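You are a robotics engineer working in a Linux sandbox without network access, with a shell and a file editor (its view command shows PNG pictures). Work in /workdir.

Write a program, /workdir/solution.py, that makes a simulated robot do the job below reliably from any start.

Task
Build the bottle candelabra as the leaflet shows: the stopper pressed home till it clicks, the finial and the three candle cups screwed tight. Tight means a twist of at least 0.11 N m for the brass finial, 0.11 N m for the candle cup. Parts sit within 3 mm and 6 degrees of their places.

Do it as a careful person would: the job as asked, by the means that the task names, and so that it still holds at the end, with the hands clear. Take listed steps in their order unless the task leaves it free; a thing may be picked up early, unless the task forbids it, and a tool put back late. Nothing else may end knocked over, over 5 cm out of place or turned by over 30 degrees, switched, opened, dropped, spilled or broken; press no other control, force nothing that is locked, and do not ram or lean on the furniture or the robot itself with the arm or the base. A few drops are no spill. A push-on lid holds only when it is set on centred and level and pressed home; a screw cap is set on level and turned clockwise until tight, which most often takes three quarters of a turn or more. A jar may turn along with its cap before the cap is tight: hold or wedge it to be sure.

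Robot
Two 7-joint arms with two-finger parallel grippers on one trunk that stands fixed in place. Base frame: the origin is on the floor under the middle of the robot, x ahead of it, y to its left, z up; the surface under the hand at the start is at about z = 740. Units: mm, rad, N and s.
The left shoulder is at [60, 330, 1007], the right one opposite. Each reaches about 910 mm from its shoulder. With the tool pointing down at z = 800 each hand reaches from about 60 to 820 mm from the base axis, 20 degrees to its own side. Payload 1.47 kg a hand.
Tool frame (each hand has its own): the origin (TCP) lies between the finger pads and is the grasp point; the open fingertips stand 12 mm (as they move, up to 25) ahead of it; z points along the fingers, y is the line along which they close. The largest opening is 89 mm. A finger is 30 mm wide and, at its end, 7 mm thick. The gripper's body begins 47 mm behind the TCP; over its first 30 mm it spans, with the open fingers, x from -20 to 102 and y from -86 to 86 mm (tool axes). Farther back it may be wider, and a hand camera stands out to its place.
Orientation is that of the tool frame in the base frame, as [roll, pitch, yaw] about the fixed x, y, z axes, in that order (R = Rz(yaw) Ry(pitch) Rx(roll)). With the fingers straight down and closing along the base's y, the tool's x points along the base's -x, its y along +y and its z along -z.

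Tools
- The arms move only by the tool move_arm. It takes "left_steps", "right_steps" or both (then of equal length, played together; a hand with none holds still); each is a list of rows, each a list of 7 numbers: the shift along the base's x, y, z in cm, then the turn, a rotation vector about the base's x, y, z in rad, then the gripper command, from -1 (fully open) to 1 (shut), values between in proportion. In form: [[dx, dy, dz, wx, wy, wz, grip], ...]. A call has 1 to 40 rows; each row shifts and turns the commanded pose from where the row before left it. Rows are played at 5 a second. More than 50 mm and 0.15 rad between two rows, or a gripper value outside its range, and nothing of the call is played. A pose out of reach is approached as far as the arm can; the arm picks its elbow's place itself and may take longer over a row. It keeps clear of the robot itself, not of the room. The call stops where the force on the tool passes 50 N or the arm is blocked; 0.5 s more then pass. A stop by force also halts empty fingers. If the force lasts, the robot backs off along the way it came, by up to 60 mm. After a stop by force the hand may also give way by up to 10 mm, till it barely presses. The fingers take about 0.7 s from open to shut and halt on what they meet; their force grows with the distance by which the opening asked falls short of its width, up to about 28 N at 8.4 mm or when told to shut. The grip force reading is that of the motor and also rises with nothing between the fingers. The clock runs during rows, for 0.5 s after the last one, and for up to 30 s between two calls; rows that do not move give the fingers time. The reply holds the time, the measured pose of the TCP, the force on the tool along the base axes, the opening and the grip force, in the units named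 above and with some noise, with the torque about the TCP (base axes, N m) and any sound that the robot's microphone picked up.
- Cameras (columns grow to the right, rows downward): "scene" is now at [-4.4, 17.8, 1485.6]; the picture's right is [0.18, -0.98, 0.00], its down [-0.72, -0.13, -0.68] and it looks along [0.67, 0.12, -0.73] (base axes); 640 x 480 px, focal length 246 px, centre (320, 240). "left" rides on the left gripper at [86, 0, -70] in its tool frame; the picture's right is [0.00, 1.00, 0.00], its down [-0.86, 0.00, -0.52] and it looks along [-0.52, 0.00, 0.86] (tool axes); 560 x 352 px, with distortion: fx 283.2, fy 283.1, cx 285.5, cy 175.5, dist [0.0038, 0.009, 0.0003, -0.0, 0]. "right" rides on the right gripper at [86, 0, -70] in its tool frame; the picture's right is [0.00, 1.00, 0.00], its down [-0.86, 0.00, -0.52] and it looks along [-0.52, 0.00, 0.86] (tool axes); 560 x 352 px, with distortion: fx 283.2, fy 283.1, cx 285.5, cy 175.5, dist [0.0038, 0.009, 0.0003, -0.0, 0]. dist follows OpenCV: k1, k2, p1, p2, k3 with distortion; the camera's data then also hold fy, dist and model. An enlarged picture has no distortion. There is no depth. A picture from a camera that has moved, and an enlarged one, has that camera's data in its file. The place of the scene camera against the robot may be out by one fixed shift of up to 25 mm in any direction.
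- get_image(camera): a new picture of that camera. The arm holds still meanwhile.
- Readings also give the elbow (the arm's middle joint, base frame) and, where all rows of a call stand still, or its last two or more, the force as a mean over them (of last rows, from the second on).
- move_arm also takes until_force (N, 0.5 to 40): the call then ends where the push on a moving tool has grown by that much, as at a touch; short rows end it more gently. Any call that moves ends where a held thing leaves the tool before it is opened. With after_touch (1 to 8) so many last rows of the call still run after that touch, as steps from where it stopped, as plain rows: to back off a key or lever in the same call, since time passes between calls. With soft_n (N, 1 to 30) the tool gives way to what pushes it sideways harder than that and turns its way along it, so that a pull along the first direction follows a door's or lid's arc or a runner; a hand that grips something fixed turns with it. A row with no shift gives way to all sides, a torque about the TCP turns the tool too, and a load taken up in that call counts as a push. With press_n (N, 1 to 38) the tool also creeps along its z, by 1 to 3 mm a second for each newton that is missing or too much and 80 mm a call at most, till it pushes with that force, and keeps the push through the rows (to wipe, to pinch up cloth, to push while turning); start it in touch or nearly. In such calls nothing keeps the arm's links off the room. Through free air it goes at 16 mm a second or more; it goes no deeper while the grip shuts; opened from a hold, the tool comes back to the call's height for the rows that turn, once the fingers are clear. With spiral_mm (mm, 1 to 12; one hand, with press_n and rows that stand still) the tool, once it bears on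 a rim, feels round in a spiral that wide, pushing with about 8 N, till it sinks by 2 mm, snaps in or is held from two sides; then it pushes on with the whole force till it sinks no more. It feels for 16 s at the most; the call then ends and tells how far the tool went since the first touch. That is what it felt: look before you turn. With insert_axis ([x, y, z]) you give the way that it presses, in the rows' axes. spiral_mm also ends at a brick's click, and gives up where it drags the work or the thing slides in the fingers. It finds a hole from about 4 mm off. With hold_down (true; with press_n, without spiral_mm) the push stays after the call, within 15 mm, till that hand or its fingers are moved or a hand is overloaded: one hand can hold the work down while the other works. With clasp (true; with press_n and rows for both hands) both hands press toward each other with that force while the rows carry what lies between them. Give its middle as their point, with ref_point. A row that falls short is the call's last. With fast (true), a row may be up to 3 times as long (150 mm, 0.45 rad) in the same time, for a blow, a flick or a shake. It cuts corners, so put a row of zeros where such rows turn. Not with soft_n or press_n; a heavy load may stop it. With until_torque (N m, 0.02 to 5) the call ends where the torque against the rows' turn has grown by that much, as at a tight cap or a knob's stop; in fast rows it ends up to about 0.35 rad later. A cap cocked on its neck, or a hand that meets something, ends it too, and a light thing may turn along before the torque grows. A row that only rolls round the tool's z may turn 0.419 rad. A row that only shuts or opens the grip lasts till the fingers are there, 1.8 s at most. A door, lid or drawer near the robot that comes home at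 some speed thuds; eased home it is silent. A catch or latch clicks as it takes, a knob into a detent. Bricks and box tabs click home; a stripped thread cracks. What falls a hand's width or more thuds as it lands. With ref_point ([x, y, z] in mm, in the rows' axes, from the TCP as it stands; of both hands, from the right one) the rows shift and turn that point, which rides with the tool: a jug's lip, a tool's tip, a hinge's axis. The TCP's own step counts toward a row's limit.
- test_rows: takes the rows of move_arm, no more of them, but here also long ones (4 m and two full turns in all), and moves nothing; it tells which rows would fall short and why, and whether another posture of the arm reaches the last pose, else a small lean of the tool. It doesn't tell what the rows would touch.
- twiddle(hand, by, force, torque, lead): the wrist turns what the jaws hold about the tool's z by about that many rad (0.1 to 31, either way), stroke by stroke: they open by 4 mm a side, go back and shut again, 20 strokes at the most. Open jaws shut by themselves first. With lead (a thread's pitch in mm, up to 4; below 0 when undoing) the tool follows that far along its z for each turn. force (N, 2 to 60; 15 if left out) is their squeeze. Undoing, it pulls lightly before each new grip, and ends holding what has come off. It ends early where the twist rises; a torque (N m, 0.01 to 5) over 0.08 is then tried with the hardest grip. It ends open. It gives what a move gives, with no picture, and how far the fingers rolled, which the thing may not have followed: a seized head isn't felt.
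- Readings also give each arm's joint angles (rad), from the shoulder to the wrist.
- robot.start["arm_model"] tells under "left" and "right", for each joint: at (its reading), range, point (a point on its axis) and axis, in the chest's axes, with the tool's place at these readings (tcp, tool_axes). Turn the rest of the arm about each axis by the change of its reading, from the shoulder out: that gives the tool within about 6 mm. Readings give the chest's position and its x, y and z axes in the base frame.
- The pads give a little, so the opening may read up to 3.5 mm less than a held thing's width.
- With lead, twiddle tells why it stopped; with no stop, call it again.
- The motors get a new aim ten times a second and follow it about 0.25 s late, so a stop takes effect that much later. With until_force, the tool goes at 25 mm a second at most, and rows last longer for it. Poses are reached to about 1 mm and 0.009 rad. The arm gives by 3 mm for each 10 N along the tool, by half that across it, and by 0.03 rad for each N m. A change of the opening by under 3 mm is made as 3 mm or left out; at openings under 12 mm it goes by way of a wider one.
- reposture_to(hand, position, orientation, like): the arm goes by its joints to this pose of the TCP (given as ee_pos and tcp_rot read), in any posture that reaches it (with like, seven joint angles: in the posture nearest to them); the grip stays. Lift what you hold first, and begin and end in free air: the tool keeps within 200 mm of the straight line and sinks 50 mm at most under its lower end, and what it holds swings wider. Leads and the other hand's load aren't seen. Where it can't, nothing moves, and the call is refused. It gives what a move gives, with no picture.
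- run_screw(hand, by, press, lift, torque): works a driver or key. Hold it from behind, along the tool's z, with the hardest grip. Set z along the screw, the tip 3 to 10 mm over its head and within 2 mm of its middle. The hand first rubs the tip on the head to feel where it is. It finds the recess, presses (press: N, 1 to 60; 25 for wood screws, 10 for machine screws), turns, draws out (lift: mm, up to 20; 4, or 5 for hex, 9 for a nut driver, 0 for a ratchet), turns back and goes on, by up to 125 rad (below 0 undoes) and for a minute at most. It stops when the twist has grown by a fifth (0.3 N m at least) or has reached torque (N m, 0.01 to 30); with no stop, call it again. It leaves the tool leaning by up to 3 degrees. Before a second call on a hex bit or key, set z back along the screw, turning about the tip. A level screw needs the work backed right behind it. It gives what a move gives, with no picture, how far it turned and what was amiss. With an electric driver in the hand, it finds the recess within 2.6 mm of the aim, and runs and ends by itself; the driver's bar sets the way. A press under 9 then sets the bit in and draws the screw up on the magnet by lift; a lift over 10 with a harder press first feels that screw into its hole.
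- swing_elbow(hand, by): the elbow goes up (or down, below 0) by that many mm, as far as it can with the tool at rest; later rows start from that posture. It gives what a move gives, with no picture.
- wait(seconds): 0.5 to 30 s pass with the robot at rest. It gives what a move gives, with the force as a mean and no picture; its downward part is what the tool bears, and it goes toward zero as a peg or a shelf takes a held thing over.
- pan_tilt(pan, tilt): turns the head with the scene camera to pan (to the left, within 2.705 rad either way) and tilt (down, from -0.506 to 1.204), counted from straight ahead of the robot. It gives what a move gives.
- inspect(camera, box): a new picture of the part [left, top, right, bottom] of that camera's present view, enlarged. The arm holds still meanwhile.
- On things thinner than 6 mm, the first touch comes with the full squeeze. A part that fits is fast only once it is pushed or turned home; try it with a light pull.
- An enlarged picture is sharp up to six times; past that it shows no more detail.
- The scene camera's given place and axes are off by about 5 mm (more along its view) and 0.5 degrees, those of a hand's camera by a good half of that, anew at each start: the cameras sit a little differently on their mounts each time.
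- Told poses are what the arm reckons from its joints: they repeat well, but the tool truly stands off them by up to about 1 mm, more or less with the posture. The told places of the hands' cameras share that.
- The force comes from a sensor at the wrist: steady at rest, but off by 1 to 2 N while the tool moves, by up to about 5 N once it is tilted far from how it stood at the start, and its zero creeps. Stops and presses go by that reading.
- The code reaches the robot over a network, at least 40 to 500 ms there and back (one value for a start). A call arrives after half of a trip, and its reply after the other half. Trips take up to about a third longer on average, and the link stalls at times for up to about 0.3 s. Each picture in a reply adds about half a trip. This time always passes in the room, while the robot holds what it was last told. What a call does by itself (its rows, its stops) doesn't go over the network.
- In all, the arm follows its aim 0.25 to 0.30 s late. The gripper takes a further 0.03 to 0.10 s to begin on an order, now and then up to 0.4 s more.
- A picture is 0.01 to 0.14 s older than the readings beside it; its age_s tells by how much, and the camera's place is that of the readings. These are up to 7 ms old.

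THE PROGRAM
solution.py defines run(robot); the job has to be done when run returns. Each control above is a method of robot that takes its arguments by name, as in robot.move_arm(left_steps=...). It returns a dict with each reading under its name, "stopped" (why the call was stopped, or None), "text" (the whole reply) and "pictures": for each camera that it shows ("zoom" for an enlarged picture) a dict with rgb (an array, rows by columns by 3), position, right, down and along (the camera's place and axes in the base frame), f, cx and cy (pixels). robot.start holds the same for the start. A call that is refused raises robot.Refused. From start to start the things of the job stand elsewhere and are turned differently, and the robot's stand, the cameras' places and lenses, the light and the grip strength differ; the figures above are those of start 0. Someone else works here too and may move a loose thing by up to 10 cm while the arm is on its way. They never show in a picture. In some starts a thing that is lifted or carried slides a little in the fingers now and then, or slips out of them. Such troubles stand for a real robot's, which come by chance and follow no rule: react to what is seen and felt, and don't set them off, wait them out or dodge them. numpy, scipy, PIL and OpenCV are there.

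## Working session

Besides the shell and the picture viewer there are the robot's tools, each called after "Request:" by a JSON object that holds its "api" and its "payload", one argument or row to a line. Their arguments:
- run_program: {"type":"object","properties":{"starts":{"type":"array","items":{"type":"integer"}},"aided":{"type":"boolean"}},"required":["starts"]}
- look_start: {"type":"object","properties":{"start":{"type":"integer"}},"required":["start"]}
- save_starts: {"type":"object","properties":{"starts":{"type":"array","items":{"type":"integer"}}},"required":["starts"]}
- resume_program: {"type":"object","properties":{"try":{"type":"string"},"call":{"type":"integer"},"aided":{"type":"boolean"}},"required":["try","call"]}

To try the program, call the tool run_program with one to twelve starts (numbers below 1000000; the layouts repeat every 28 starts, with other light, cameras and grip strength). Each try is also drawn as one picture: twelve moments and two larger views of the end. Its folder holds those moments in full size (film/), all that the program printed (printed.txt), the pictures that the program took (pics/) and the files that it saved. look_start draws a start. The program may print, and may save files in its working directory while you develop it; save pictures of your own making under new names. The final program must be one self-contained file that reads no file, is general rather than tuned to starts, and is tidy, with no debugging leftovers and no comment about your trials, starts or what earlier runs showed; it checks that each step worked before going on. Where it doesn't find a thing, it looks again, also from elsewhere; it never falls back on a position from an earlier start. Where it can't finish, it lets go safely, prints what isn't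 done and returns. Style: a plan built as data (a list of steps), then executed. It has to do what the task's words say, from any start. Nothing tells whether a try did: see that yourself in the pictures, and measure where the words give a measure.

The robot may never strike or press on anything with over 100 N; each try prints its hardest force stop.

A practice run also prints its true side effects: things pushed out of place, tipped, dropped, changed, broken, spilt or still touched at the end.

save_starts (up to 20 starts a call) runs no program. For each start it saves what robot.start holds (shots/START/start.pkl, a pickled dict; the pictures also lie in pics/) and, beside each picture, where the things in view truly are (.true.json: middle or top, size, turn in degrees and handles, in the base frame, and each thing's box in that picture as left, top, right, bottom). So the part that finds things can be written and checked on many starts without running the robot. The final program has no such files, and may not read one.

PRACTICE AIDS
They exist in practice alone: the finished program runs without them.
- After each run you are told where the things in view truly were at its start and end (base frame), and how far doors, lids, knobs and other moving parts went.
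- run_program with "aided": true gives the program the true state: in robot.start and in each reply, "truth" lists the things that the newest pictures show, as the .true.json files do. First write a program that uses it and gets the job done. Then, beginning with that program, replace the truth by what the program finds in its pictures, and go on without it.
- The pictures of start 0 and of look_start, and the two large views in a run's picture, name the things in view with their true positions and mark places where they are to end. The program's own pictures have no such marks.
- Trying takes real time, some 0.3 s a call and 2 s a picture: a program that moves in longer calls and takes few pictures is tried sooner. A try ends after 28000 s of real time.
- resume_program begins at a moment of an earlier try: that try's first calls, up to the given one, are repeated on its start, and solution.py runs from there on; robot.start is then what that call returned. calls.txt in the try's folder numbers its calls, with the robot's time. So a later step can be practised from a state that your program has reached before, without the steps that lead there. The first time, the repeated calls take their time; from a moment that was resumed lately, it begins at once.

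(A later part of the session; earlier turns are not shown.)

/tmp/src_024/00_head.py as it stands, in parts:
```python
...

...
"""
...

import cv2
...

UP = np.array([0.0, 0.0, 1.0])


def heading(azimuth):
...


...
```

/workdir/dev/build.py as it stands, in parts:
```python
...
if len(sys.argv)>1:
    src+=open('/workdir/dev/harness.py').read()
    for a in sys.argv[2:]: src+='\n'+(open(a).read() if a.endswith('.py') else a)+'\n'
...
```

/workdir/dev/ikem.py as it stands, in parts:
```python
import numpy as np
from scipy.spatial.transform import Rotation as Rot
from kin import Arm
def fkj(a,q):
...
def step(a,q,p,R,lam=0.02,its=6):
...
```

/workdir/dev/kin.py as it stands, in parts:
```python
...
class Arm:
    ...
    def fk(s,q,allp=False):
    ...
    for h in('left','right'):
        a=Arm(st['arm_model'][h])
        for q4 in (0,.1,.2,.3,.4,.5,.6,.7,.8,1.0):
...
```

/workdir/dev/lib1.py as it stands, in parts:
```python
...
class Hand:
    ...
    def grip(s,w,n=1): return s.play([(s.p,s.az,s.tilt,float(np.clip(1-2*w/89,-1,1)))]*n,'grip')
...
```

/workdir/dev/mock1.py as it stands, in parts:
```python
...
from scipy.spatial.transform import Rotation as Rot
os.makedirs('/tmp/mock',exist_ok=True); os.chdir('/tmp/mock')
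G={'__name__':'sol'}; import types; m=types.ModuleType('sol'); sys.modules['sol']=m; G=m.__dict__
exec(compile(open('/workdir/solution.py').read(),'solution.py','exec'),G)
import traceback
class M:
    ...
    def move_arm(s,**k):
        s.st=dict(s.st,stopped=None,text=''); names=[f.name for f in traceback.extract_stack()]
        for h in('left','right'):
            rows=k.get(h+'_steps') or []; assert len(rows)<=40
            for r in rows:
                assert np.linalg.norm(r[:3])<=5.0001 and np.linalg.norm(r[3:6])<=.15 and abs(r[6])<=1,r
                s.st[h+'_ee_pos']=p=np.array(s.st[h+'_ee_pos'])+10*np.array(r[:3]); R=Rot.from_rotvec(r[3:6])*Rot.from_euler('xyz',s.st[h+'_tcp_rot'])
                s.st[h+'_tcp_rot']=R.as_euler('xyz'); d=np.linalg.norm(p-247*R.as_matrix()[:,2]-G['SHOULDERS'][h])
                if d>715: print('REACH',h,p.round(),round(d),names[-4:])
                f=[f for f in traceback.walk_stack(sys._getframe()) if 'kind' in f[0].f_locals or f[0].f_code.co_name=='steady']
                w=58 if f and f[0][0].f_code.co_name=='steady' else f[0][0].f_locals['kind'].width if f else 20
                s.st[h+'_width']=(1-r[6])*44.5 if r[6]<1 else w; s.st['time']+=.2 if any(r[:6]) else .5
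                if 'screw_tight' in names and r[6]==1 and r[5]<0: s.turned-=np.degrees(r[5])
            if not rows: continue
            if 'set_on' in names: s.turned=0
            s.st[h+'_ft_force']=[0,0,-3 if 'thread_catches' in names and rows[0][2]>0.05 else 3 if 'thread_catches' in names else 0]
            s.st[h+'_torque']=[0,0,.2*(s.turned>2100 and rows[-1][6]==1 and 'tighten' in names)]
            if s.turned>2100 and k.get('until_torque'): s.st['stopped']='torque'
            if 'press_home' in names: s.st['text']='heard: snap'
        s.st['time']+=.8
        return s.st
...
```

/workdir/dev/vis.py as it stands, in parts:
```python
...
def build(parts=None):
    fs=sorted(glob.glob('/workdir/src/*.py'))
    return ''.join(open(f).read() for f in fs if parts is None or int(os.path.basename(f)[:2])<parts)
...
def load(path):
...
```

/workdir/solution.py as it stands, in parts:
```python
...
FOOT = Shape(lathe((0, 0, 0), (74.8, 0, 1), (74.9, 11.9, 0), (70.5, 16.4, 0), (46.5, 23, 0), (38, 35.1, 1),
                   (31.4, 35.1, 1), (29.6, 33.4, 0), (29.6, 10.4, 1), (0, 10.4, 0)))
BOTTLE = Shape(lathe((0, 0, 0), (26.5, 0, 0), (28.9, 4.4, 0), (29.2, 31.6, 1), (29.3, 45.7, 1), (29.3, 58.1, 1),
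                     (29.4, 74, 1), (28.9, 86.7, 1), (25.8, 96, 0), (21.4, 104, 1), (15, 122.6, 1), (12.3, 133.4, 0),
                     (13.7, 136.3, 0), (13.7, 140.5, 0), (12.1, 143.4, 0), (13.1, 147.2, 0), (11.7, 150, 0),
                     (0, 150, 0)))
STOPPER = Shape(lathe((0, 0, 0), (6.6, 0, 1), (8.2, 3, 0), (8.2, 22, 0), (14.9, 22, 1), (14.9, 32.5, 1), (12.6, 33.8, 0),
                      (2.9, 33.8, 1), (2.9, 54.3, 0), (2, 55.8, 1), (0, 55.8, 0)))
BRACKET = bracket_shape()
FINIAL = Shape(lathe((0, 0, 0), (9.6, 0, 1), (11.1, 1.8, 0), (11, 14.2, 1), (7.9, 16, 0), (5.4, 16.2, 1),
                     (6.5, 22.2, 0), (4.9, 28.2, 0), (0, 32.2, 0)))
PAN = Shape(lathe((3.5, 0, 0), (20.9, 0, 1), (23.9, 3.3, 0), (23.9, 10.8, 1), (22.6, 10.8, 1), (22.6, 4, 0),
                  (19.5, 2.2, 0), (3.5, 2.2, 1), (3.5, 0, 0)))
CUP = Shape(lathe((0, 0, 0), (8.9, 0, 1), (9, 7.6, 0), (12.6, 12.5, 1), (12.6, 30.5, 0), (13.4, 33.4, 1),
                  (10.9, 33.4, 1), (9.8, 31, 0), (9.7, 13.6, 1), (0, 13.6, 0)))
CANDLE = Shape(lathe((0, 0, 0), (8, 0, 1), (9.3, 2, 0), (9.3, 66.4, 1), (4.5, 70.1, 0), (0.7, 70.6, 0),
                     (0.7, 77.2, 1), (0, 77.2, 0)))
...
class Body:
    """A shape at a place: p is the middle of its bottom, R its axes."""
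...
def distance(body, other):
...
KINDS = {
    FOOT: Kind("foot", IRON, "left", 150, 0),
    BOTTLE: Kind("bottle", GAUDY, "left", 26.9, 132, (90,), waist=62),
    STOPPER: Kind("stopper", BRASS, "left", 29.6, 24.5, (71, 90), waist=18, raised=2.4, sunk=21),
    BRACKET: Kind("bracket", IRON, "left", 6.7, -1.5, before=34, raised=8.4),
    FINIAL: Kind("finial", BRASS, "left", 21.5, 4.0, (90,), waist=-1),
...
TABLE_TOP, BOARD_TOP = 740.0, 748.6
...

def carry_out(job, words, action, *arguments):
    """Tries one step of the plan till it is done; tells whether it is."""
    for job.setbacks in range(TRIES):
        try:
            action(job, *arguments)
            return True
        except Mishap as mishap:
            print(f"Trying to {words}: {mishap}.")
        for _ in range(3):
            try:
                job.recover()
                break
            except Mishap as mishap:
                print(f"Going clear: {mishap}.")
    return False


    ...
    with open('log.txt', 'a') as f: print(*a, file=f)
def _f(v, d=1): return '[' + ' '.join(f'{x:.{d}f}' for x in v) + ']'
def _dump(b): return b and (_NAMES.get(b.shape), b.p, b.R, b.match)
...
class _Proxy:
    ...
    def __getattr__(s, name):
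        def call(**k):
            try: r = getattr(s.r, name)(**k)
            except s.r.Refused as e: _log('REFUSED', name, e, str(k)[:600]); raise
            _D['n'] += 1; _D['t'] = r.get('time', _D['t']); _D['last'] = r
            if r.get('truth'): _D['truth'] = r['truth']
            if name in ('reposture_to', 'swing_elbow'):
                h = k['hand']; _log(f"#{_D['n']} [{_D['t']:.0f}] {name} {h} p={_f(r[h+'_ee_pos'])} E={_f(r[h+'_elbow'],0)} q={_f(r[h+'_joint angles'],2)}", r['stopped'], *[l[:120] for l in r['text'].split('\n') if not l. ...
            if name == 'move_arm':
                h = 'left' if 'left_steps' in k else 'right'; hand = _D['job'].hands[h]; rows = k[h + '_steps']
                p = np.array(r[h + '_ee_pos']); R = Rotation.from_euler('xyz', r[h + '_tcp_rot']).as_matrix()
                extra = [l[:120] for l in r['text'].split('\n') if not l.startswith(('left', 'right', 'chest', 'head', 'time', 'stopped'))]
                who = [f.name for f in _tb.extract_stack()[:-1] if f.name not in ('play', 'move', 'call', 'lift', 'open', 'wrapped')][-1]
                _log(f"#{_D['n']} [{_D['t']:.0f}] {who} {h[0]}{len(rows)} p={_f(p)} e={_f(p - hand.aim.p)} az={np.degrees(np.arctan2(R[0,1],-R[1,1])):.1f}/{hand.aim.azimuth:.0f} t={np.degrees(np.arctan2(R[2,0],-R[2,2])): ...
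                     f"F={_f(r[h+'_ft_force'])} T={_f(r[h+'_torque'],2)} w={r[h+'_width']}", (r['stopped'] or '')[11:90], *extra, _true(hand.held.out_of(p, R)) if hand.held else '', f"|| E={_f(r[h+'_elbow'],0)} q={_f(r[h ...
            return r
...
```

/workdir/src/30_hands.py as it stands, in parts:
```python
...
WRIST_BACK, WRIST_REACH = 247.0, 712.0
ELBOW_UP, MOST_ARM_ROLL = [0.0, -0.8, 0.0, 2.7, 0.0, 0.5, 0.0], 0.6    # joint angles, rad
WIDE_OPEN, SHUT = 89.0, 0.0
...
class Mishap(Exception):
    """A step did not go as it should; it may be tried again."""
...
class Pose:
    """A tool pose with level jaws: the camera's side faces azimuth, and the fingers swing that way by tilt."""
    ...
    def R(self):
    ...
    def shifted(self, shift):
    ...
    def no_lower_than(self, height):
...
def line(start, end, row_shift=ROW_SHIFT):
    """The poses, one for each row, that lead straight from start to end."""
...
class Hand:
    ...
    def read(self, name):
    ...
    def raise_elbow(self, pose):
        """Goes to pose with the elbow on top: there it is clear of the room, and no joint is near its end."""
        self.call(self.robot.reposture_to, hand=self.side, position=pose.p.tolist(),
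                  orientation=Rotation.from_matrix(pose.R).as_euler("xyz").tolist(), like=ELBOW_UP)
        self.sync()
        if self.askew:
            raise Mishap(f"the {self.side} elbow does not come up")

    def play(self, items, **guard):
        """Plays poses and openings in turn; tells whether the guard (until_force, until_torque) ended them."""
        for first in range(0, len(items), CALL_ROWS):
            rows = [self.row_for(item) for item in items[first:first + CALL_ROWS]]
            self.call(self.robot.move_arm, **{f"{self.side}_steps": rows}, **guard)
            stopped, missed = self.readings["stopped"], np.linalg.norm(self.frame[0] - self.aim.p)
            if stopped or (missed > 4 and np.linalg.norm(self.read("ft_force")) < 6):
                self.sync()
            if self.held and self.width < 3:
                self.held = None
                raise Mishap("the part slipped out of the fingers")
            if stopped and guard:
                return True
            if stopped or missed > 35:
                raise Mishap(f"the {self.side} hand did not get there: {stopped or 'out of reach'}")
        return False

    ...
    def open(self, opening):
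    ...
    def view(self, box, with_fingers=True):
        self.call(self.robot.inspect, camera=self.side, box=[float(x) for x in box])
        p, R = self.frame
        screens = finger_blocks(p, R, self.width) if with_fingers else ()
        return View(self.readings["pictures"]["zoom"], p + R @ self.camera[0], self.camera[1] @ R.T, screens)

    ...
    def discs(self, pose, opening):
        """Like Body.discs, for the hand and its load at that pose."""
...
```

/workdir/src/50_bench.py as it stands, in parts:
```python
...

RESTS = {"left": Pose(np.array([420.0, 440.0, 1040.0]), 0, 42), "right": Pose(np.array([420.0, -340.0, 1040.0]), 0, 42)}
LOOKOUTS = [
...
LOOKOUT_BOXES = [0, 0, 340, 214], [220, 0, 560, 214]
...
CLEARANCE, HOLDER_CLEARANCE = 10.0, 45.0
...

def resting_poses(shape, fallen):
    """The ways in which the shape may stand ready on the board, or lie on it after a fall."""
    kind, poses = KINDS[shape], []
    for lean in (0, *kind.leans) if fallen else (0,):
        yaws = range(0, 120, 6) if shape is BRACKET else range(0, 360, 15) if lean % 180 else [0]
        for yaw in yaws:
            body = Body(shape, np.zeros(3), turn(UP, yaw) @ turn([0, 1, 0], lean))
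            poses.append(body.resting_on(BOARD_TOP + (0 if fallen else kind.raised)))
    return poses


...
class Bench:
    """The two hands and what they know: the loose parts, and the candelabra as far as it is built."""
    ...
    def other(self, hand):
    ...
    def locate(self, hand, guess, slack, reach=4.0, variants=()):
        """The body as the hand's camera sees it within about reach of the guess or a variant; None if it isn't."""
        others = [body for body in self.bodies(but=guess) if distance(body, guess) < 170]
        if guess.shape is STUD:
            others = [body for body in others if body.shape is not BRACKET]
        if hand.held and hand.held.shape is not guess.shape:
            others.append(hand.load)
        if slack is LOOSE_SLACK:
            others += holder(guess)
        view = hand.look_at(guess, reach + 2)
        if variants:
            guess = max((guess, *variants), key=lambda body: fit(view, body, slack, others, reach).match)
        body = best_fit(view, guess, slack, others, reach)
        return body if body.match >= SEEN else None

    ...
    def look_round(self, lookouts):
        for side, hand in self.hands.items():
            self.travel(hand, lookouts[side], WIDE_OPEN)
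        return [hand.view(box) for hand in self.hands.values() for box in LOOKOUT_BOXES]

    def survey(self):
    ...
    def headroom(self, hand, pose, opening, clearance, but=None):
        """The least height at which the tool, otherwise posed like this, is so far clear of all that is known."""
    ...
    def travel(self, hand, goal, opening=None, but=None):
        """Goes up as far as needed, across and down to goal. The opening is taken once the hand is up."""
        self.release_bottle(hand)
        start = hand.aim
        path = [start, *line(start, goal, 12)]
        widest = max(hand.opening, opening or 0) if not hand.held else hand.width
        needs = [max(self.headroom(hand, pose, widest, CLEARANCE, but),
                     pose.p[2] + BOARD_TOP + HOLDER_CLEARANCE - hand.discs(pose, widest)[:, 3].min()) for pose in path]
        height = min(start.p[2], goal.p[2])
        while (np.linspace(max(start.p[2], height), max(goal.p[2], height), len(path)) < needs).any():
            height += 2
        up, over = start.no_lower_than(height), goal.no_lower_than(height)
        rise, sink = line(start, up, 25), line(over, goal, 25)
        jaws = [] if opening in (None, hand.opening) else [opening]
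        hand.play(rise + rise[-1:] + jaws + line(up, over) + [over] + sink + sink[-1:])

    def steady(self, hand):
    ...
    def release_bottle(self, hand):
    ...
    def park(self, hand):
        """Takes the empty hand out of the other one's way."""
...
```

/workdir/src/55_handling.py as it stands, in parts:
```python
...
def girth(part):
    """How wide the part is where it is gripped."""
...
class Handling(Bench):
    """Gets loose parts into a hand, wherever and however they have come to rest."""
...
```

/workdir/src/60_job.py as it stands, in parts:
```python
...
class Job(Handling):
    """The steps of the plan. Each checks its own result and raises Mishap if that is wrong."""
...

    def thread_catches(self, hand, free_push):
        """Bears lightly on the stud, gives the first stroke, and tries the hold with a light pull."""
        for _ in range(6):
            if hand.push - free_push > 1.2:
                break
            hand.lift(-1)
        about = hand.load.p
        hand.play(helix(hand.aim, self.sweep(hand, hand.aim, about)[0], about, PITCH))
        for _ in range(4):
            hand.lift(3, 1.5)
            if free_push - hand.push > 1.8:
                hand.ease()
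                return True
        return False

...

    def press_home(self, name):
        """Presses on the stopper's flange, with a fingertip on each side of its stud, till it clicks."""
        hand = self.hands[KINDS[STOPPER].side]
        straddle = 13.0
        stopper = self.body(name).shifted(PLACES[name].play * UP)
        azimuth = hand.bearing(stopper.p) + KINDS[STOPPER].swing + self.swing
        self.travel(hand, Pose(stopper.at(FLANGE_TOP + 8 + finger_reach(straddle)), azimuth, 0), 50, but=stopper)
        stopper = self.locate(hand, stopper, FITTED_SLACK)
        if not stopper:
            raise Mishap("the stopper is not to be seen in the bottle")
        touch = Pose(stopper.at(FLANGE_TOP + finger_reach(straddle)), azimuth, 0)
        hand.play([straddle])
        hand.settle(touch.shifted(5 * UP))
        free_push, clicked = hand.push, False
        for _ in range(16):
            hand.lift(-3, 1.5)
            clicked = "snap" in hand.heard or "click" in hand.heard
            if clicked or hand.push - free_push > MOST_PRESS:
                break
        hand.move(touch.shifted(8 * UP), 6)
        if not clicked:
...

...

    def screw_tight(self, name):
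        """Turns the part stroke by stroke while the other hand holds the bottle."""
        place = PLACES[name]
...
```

```bash
cd /workdir && cp -r src /tmp/src_028 && python3 - <<'E'
import pickle,numpy as np
np.set_printoptions(precision=2,suppress=True,linewidth=220)
L=[];R=[]
for s in range(30):
    st=pickle.load(open(f'shots/{s}/start.pkl','rb'))
    L.append(np.r_[st['left_ee_pos'],st['left_joint angles']]);R.append(np.r_[st['right_ee_pos'],st['right_joint angles']])
for A in (L,R): print(np.min(A,0)); print(np.max(A,0))
print([ (s,pickle.load(open(f'shots/{s}/start.pkl','rb'))['chest position']) for s in range(4)])
import json,glob
seen={}
for f in glob.glob('shots/1/pics/*.true.json'):
    d=json.load(open(f))
    for x in (d if isinstance(d,list) else d.get('things',d)):
        seen[x['name']]=(x.get('centre'),x.get('size'),x.get('foot_top_z'))
for k,v in seen.items(): print(k,v)
E
grep -h -i "lean\|wall" runs/028_start*/printed.txt | head
```

```text
[351.2  122.8  995.9    0.66  -0.53  -1.32   1.99  -0.38   1.17  -2.71]
[ 495.7   225.1  1099.1     1.76   -0.18   -0.23    2.2    -0.04    1.52   -2.42]
[ 348.8  -307.6   996.      1.01   -0.79   -1.53    1.76   -0.7     1.22   -2.6 ]
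[ 568.1  -137.1  1100.6     1.96   -0.36   -0.36    2.17   -0.16    1.65   -2.3 ]
[(0, [0.2, 0.1, 1006.8]), (1, [-0.2, 0.0, 1007.0]), (2, [-0.1, -0.1, 1007.1]), (3, [-0.0, -0.0, 1006.9])]
small banded bottle ([710.0, 210.0, 824.0], [58.0, 58.0, 150.0], [749.0, 899.0])
three-armed bracket ([663.0, 315.0, 775.0], [145.0, 128.0, 38.0], [756.0, 794.0])
drip pan ([575.0, -221.0, 754.0], [48.0, 47.0, 11.0], [749.0, 760.0])
short red candle ([725.0, -210.0, 784.0], [19.0, 19.0, 70.0], [749.0, 819.0])
brass stopper ([575.0, 205.0, 779.0], [30.0, 30.0, 56.0], [751.0, 807.0])
brass finial ([570.0, 135.0, 765.0], [22.0, 21.0, 32.0], [749.0, 781.0])
candle cup ([647.0, -215.0, 765.0], [26.0, 26.0, 33.0], [749.0, 782.0])
work board ([650.0, 70.0, 756.0], [660.0, 240.0, 33.0], [740.0, 773.0])
iron foot ([685.0, 70.0, 766.0], [150.0, 150.0, 35.0], [749.0, 784.0])
```

```bash
cd /workdir && python3 - <<'E'
import re
def sub(f,a,b):
    s=open(f).read(); assert s.count(a)==1,(f,a,s.count(a)); open(f,'w').write(s.replace(a,b))
H='src/30_hands.py'; B='src/50_bench.py'; J='src/60_job.py'; G='src/55_handling.py'
sub(H,"ELBOW_UP, MOST_ARM_ROLL = [0.0, -0.8, 0.0, 2.7, 0.0, 0.5, 0.0], 0.6    # joint angles, rad","ELBOW_UP, MOST_ARM_ROLL = [0.0, 0.2, 0.0, 1.9, 0.0, 0.4, 0.0], 1.3    # joint angles, rad")
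sub(B,'''RESTS = {"left": Pose(np.array([420.0, 440.0, 1040.0]), 0, 42), "right": Pose(np.array([420.0, -340.0, 1040.0]), 0, 42)}''',
'''RESTS = {"left": Pose(np.array([700.0, 470.0, 1000.0]), 10, 42), "right": Pose(np.array([700.0, -400.0, 1000.0]), -5, 42)}''')
sub(B,'''        for side, hand in self.hands.items():
            self.travel(hand, lookouts[side], WIDE_OPEN)
        return [hand.view(box) for hand in self.hands.values() for box in LOOKOUT_BOXES]
''','''        for hand in self.hands.values():
            self.park(hand)
        views = []
        for side, hand in self.hands.items():
            hand.open(WIDE_OPEN)
            hand.raise_elbow(lookouts[side])
            views += [hand.view(box) for box in LOOKOUT_BOXES]
            hand.raise_elbow(RESTS[side])
        return views
''')
sub(B,'''        """Goes up as far as needed, across and down to goal. The opening is taken once the hand is up."""
        self.release_bottle(hand)
        start = hand.aim
        path = [start, *line(start, goal, 12)]
        widest = max(hand.opening, opening or 0) if not hand.held else hand.width
        needs = [max(self.headroom(hand, pose, widest, CLEARANCE, but),
                     pose.p[2] + BOARD_TOP + HOLDER_CLEARANCE - hand.discs(pose, widest)[:, 3].min()) for pose in path]
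        height = min(start.p[2], goal.p[2])
        while (np.linspace(max(start.p[2], height), max(goal.p[2], height), len(path)) < needs).any():
            height += 2
        up, over = start.no_lower_than(height), goal.no_lower_than(height)
        rise, sink = line(start, up, 25), line(over, goal, 25)
        jaws = [] if opening in (None, hand.opening) else [opening]
        hand.play(rise + rise[-1:] + jaws + line(up, over) + [over] + sink + sink[-1:])
''','''        """Goes up, over all that is in the way, and down to goal. The opening is taken once the hand is up."""
        self.release_bottle(hand)
        start = hand.aim
        path = [start, *line(start, goal, 12)]
        widest = max(hand.opening, opening or 0) if not hand.held else hand.width
        needs = [max(self.headroom(hand, pose, widest, CLEARANCE, but),
                     pose.p[2] + BOARD_TOP + HOLDER_CLEARANCE - hand.discs(pose, widest)[:, 3].min()) for pose in path]
        heights = np.maximum(maximum_filter1d(needs, 3), [pose.p[2] for pose in path])
        corners = [path[k].no_lower_than(heights[k]) for k in bends(heights)]
        rise, sink = line(start, corners[0], 25), line(corners[-1], goal, 25)
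        jaws = [] if opening in (None, hand.opening) else [opening]
        across = [pose for a, b in zip(corners, corners[1:]) for pose in line(a, b) + [b]]
        hand.play(rise + rise[-1:] + jaws + across + sink + sink[-1:])
''')
sub(B,'''def resting_poses(''','''def bends(heights):
    """Where a string, drawn taut over this row of heights, begins, bends and ends."""
    places = [0]
    while len(ahead := heights[places[-1] + 1:]):
        slopes = (ahead - heights[places[-1]]) / np.arange(1, len(ahead) + 1)
        places.append(places[-1] + 1 + np.flatnonzero(slopes > slopes.max() - 0.05)[-1])
    return places


def resting_poses(''')
sub('src/00_head.py',"from scipy.spatial","from scipy.ndimage import maximum_filter1d\nfrom scipy.spatial")
E
cat > dev/mock2.py <<'E'
"""Dry run with the arm's real kinematics, perfect fits, a crude contact model, and random troubles."""
import pickle,sys,os,types,traceback,numpy as np
sys.path.insert(0,'/workdir/dev')
from ikem import *
os.makedirs('/tmp/mock',exist_ok=True); os.chdir('/tmp/mock')
m=types.ModuleType('sol'); sys.modules['sol']=m; G=m.__dict__
import glob
exec(compile(''.join(open(f).read() for f in sorted(glob.glob('/workdir/src/*.py')))+os.environ.get('X',''),'solution.py','exec'),G)
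globals().update({k:v for k,v in G.items() if not k.startswith('__') and k not in('run','step')})
VERB=int(os.environ.get('V',0)); TROUBLE=float(os.environ.get('T',0))
def f_(v,d=2): return ' '.join(f'{x:.{d}f}' for x in v)
class M:
    class Refused(Exception): pass
    def __init__(s,seed):
        s.rng=np.random.default_rng(seed); s.start=pickle.load(open(f'/workdir/shots/{seed%30}/start.pkl','rb')); s.st=dict(s.start); s.turned=0; s.n=0
        s.arm={h:Arm(s.start['arm_model'][h]) for h in('left','right')}; s.q={h:np.array(s.start[h+'_joint angles']) for h in s.arm}
        s.cmd={}; s.notes=[]; s.stat=dict(elbow=0,repost=0,dev=0,q1=0,near=1e9,low=1e9)
        for h in s.arm: s.cmd[h]=s.report(h)
    def report(s,h):
        p,R,J,P=fkj(s.arm[h],s.q[h]); s.st[h+'_ee_pos']=p; s.st[h+'_tcp_rot']=Rot.from_matrix(R).as_euler('xyz'); s.st[h+'_joint angles']=s.q[h]; s.st[h+'_elbow']=P[3]
        if h=='right' and P[3][1]<-500 and P[3][1]<s.stat['elbow']-15: s.note(f'ELBOW {f_(P[3],0)} q {f_(s.q[h])} at {f_(p,0)}')
        if h=='right': s.stat['elbow']=min(s.stat['elbow'],P[3][1])
        s.stat['low']=min(s.stat['low'],P[3][2]); s.stat['q1']=max(s.stat['q1'],abs(s.q[h][0]))
        return p,R
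    def note(s,t):
        names=[f.name for f in traceback.extract_stack() if f.filename=='solution.py' and f.name not in('play','call','move','run','carry_out','lift')]
        s.notes.append(f"#{s.n} {'/'.join(names)} {t}"); VERB and print(s.notes[-1])
    def move_arm(s,**k):
        s.n+=1; s.st=dict(s.st,stopped=None,text=''); names=[f.name for f in traceback.extract_stack()]
        for h in('left','right'):
            rows=k.get(h+'_steps') or []; assert len(rows)<=40; short=0
            for r in rows:
                assert np.linalg.norm(r[:3])<=5.0001 and np.linalg.norm(r[3:6])<=.15 and abs(r[6])<=1,r
                for _ in range(2):
                    p,R=s.cmd[h]; s.cmd[h]=p+5*np.array(r[:3]),Rot.from_rotvec(np.array(r[3:6])/2).as_matrix()@R
                    s.q[h]=step(s.arm[h],s.q[h],*s.cmd[h])
                p,R=s.report(h); short=max(short,np.linalg.norm(p-s.cmd[h][0]),300*Rot.from_matrix(R@s.cmd[h][1].T).magnitude())
                f=[f for f in traceback.walk_stack(sys._getframe()) if 'kind' in f[0].f_locals or f[0].f_code.co_name in('steady','pick_up')]
                w=58 if f and f[0][0].f_code.co_name=='steady' else girth(f[0][0].f_locals['part']) if f and f[0][0].f_code.co_name=='pick_up' else f[0][0].f_locals['kind'].width if f else 20
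                s.st[h+'_width']=(1-r[6])*44.5 if r[6]<1 else w; s.st['time']+=.2 if any(r[:6]) else .5
                if 'screw_tight' in names and r[6]==1 and r[5]<0: s.turned-=np.degrees(r[5])
            if not rows: continue
            lim=[i+1 for i in range(7) if min(s.q[h][i]-s.arm[h].rng[i,0],s.arm[h].rng[i,1]-s.q[h][i])<.02]
            if short>3 or lim: s.note(f'SHORT {h} {short:.0f} lim {lim} q {f_(s.q[h])} at {f_(p,0)}')
            if VERB>1 and 'travel' in names: print(f"  #{s.n} {h[0]}{len(rows)} {f_(p,0)} az {JOB[0].hands[h].aim.azimuth:.0f} E {f_(s.st[h+'_elbow'],0)} q {f_(s.q[h])}")
            if 'set_on' in names: s.turned=0
            s.st[h+'_ft_force']=[0,0,-3 if 'thread_catches' in names and rows[0][2]>0.05 else 3 if 'thread_catches' in names else 0]
            tight=s.turned>(2000 if h=='left' else 1400) and 'screw_tight' in names and rows[-1][6]==1 and rows[-1][5]<0
            s.st[h+'_torque']=[0,0,.25*tight]
            if tight and k.get('until_torque'): s.st['stopped']='torque'; s.cmd[h]=p,R
            if 'press_home' in names: s.st['text']='heard: snap'
            hand=JOB[0].hands[h]
            if hand.held and 'travel' in names and s.rng.random()<TROUBLE*.3:
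                shape=hand.held.shape; poses=resting_poses(shape,True); s.st[h+'_width']=0
                for _ in range(200):
                    b=poses[s.rng.integers(len(poses))] if s.rng.random()<.6 else poses[0]
                    b=b.shifted(np.r_[np.clip(p[:2]+s.rng.normal(0,70,2),(500,-270),(790,400)),0])
                    if all(distance(b,o)>b.shape.radius+o.shape.radius+25 for o in WORLD): break
                WORLD.append(b); s.note(f'drop {KINDS[shape].name} to {f_(b.p,0)} lean {b.lean:.0f}')
        s.st['time']+=.8
        return s.st
    def reposture_to(s,hand,position,orientation,like):
        s.n+=1; s.st=dict(s.st,stopped=None); a=s.arm[hand]; goal=np.array(position),Rot.from_euler('xyz',orientation).as_matrix()
        q=step(a,np.array(like),*goal,lam=.05,its=200); p0=s.st[hand+'_ee_pos']; d=goal[0]-p0; dev=0; low=2000
        for t in np.linspace(0,1,20):
            p=a.fk(s.q[hand]+t*(q-s.q[hand]))[0]; dev=max(dev,np.linalg.norm(p-p0-d*np.clip((p-p0)@d/max(d@d,1),0,1))); low=min(low,p[2])
        if VERB>1 or dev>60 and s.n>6: s.note(f'reposture {hand} dev {dev:.0f} low {low:.0f} from {f_(s.q[hand])} to {f_(q)}')
        s.stat['repost']+=1; s.q[hand]=q; s.cmd[hand]=s.report(hand); s.st['time']+=3.5; return s.st
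    def get_image(s,camera): return dict(s.st,pictures=s.start['pictures'])
    def inspect(s,camera,box):
        assert 0<=box[0]<box[2]<=560.001 and 0<=box[1]<box[3]<=352.001,box
        return dict(s.st,pictures={'zoom':dict(s.start['pictures'][camera],rgb=np.zeros((8,8,3)))})
Z=748.6; WORLD=[]; JOB=[None]
home={FOOT:[(685,70,Z)],BOTTLE:[(710,210,Z)],STOPPER:[(575,205,751)],FINIAL:[(570,135,Z)],BRACKET:[(645,315,757)],
 PAN:[(575,y,Z) for y in(-65,-143,-221)],CUP:[(647,y,Z) for y in(-75,-145,-215)],CANDLE:[(725,y,Z) for y in(-80,-145,-210)]}
Bench.sightings=lambda s,views,shape,fallen=False:[replace(b,match=.9) for b in WORLD if b.shape is shape and (fallen or b.stands)]
G['best_fit']=G['fit']=lambda view,body,*a,**k:replace(body,match=.9)
_init=Job.__init__
def init(s,r): JOB[0]=s; _init(s,r)
Job.__init__=init
_pick=Handling.pick_up
def pick(s,grip):
    r=grip.hand.robot; b=min((b for b in WORLD if b.shape is grip.part.shape),key=lambda b:distance(b,grip.part))
    if b.shape in(PAN,CUP,FINIAL) and b.stands and r.rng.random()<TROUBLE:
        s.park(s.other(grip.hand)); s.travel(grip.hand,grip.pose.shifted(50*UP))
        for _ in range(200):
            c=b.shifted(r.rng.uniform(30,100)*heading(r.rng.uniform(0,360)))
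            if c.p[0]>540 and all(distance(c,o)>b.shape.radius+o.shape.radius+12 for o in WORLD if o is not b): WORLD.remove(b); WORLD.append(c); r.note(f'moved to {f_(c.p,0)}'); raise Mishap('moved')
    _pick(s,grip); WORLD.remove(b)
Handling.pick_up=pick
_put=Handling.put_down
def put(s,hand): _put(s,hand); WORLD.append(s.loose[-1])
Handling.put_down=put
_sits=Job.sits
Job.sits=lambda s,name,side:(was:=name in s.built,_sits(s,name,side),was or s.built.remove(name))[0] 
G['print']=lambda *a:(VERB and print(*a),JOB[0].hands['left'].robot.notes.append(' '.join(a)))
_co=G['carry_out']
def co(job,words,*a): VERB>1 and print('==',words); return _co(job,words,*a)
G['carry_out']=co
for seed in map(int,sys.argv[1:]):
    WORLD[:]=[Body(sh,np.array(p,float)) for sh in home for p in home[sh]]
    r=M(seed); G['run'](r)
    print(seed,r.notes[-1][:60],'time',round(r.st['time']),'calls',r.n,{k:round(v,2) for k,v in r.stat.items() if k not in('dev','near')})
    if not VERB: [print('   ',n[:190]) for n in r.notes[:-1] if 'SHORT' in n or 'ELBOW' in n or 'reposture' in n or n.startswith(('Trying','Going')) and 'moved' not in n and 'slipped' not in n]
E
time V=2 python3 dev/mock2.py 1 2>&1 | cut -c1-170
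```

```text
== calibrate the hand cameras and raise the elbows
#2 get_ready/raise_elbow reposture left dev 64 low 1000 from 0.68 -0.27 -0.26 2.20 -0.07 1.21 -2.68 to -0.18 0.22 -0.03 2.01 0.15 0.18 -0.17
#4 get_ready/raise_elbow reposture right dev 90 low 1000 from 1.36 -0.64 -0.75 2.03 -0.41 1.60 -2.43 to -0.09 0.19 -0.01 2.06 0.08 0.17 -0.09
== find the foot and the parts
#6 survey/look_round/raise_elbow reposture left dev 40 low 1000 from -0.18 0.22 -0.03 2.01 0.15 0.18 -0.17 to 0.06 -0.58 0.20 2.69 -0.22 0.31 0.46
#7 survey/look_round/raise_elbow reposture left dev 40 low 1000 from 0.06 -0.58 0.20 2.69 -0.22 0.31 0.46 to -0.18 0.22 -0.03 2.01 0.15 0.18 -0.17
#9 survey/look_round/raise_elbow reposture right dev 41 low 1000 from -0.09 0.19 -0.01 2.06 0.08 0.17 -0.09 to 0.11 -0.44 0.38 2.53 -0.47 0.40 0.88
#10 survey/look_round/raise_elbow reposture right dev 41 low 1000 from 0.11 -0.44 0.38 2.53 -0.47 0.40 0.88 to -0.09 0.19 -0.01 2.06 0.08 0.17 -0.09
== set the bottle into the foot
  #11 l12 710 210 955 az -47 E 293 302 1190 q 0.08 0.73 0.18 1.04 -0.12 1.38 -0.59
  #14 l7 669 98 952 az -60 E 278 269 1201 q 0.21 0.69 0.25 1.12 -0.16 1.35 -0.60
== set the stopper into the bottle
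  #19 l11 575 205 850 az -66 E 207 317 1265 q -0.00 0.35 0.26 1.96 -0.12 0.85 -0.83
  #22 l9 669 98 970 az -60 E 278 269 1200 q 0.21 0.69 0.26 1.07 -0.17 1.40 -0.60
== press the stopper home
  #27 l3 685 70 955 az -60 E 299 248 1165 q 0.28 0.84 0.25 0.86 -0.18 1.46 -0.57
== set the bracket on the stopper
  #32 l14 628 344 830 az -60 E 242 355 1241 q -0.19 0.49 0.19 1.80 -0.12 0.86 -1.00
  #35 l13 652 127 978 az -60 E 256 287 1227 q 0.14 0.57 0.28 1.25 -0.15 1.34 -0.64
== start the finial on its thread
  #40 l21 570 135 827 az -58 E 227 296 1251 q 0.12 0.44 0.27 1.90 -0.15 0.82 -0.54
  #43 l18 669 98 983 az -60 E 279 269 1199 q 0.21 0.70 0.28 1.02 -0.18 1.44 -0.59
  #44 r16 560 70 849 az 0 E -16 -42 999 q 2.00 1.54 -1.24 2.09 0.47 -0.11 1.21
== screw the finial tight
== square the bracket for the pans
  #74 r1 682 70 814 az -0 E 106 -39 964 q 1.58 1.66 -1.26 1.67 0.43 -0.12 1.23
  #75 r7 557 70 849 az -0 E -19 -43 999 q 2.01 1.54 -1.24 2.10 0.47 -0.11 1.21
  #76 r14 700 -400 1000 az -5 E 165 -347 1285 q -0.21 0.19 0.10 2.06 0.00 0.17 -0.03
  #77 l10 628 94 1090 az -23 E 107 310 1300 q 0.08 -0.01 0.31 2.02 0.01 0.39 -0.00
== set pan 1 on its stud
  #78 l11 700 470 1000 az 10 E 173 355 1281 q -0.23 0.22 0.02 2.01 0.12 0.18 -0.14
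  #79 r12 572 -68 828 az 42 E 243 -349 1241 q -0.31 0.53 0.81 2.36 0.28 -0.31 -0.74
  #82 r23 726 52 1000 az 30 E 246 -240 1221 q 0.42 0.59 0.13 1.46 -0.16 0.36 0.10
== set pan 2 on its stud
  #87 r24 572 -145 828 az 35 E 224 -380 1251 q -0.53 0.48 0.86 2.48 0.14 -0.36 -0.62
  #90 r18 621 110 1000 az 38 E 194 -237 1256 q 0.57 0.40 0.10 1.75 -0.11 0.26 0.08
== set pan 3 on its stud
  #95 r22 571 -222 828 az 12 E 190 -280 1270 q 0.50 0.32 -0.36 2.57 -0.25 -0.48 0.26
  #98 r15 618 -10 999 az 30 E 158 -289 1285 q 0.28 0.19 0.23 2.06 -0.16 0.17 0.12
== start cup 1 on its thread
  #103 r14 644 -79 841 az 53 E 267 -377 1215 q -0.41 0.67 0.84 2.07 0.31 0.01 -1.08
  #106 r19 741 36 1012 az 65 E 300 -299 1180 q -0.01 0.81 0.66 1.17 0.04 0.72 -0.80
  #107 l20 560 70 849 az 0 E 29 39 1060 q 1.84 1.30 -1.07 2.43 0.54 -0.60 1.01
== screw cup 1 tight
== start cup 2 on its thread
  #159 l1 682 70 814 az 0 E 142 44 1014 q 1.45 1.46 -1.06 2.00 0.44 -0.57 1.03
  #160 l7 557 70 849 az 0 E 26 39 1060 q 1.85 1.30 -1.07 2.44 0.54 -0.59 1.01
  #161 l15 700 470 1000 az 10 E 171 363 1281 q -0.36 0.22 0.15 2.01 0.02 0.18 -0.07
  #162 r18 642 -145 841 az 2 E 193 -196 1237 q 0.99 0.55 -0.77 2.21 -0.54 -0.22 0.96
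  #165 r20 638 97 1012 az 73 E 274 -322 1213 q -0.16 0.69 0.94 1.52 -0.08 0.59 -0.74
  #166 l20 560 70 849 az 0 E 7 38 1022 q 1.92 1.46 -1.21 2.47 0.23 -0.54 1.39
== screw cup 2 tight
== start cup 3 on its thread
  #208 l1 682 70 814 az 0 E 126 41 984 q 1.51 1.59 -1.21 2.03 0.19 -0.53 1.40
  #209 l7 557 70 849 az 0 E 3 38 1022 q 1.93 1.46 -1.21 2.48 0.23 -0.54 1.40
  #210 l15 700 470 1000 az 10 E 169 370 1281 q -0.47 0.23 0.25 2.01 -0.07 0.18 -0.00
  #211 r23 642 -216 841 az 11 E 219 -293 1256 q 0.26 0.40 -0.11 2.32 -0.16 -0.32 0.16
  #214 r15 633 -26 1012 az 65 E 254 -440 1204 q -0.75 0.80 1.40 1.84 -0.54 0.56 -0.43
  #215 l20 560 70 849 az 0 E -3 39 996 q 1.95 1.56 -1.30 2.47 -0.01 -0.53 1.67
== screw cup 3 tight
== square the bracket for the candles
  #257 l1 682 70 814 az 0 E 119 42 962 q 1.54 1.68 -1.31 2.04 0.00 -0.52 1.67
  #258 l7 557 70 849 az 0 E -6 40 996 q 1.96 1.56 -1.30 2.48 -0.01 -0.53 1.67
  #259 l15 700 470 1000 az 10 E 168 376 1280 q -0.55 0.23 0.34 2.01 -0.14 0.18 0.05
  #260 r5 633 37 1090 az 33 E 163 -281 1282 q 0.32 0.22 0.27 1.75 -0.12 0.45 0.08
== stand candle 1 in its cup
  #261 r16 723 -85 862 az 66 E 297 -356 1185 q -0.24 0.78 0.63 1.61 0.40 0.46 -1.33
  #264 r17 725 51 1060 az 30 E 230 -234 1231 q 0.51 0.54 0.01 1.37 -0.01 0.50 0.01
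== stand candle 2 in its cup
  #269 r22 720 -144 862 az -14 E 220 -179 1208 q 0.91 0.69 -0.68 1.85 -0.34 0.15 1.05
  #272 r23 620 109 1060 az 38 E 172 -235 1266 q 0.73 0.34 -0.08 1.67 0.06 0.40 -0.04
== stand candle 3 in its cup
  #277 r23 720 -211 862 az 10 E 249 -291 1234 q 0.20 0.53 0.02 2.01 0.26 -0.13 -0.24
  #280 r16 617 -11 1060 az 30 E 130 -285 1293 q 0.67 0.11 -0.15 1.98 0.04 0.33 -0.03
== check the candelabra and go clear
  #285 r5 703 39 1101 az 30 E 202 -236 1251 q 0.62 0.43 -0.13 1.42 0.09 0.57 -0.06
  #286 r4 600 94 1101 az 38 E 149 -254 1281 q 0.74 0.23 -0.09 1.70 0.04 0.48 -0.03
  #287 r4 595 -23 1101 az 30 E 104 -305 1300 q 0.68 -0.01 -0.16 1.99 -0.00 0.42 0.00
  #288 r12 700 -400 1000 az -5 E 168 -318 1284 q 0.30 0.21 -0.40 2.04 0.35 0.18 -0.29
The candelabra is built.
1 The candelabra is built. time 963 calls 288 {'elbow': np.float64(-477.63), 'repost': 6, 'q1': np.float64(2.01), 'low': np.float64(962.12)}
real	0m18.916s
user	0m18.427s
sys	0m0.584s
```

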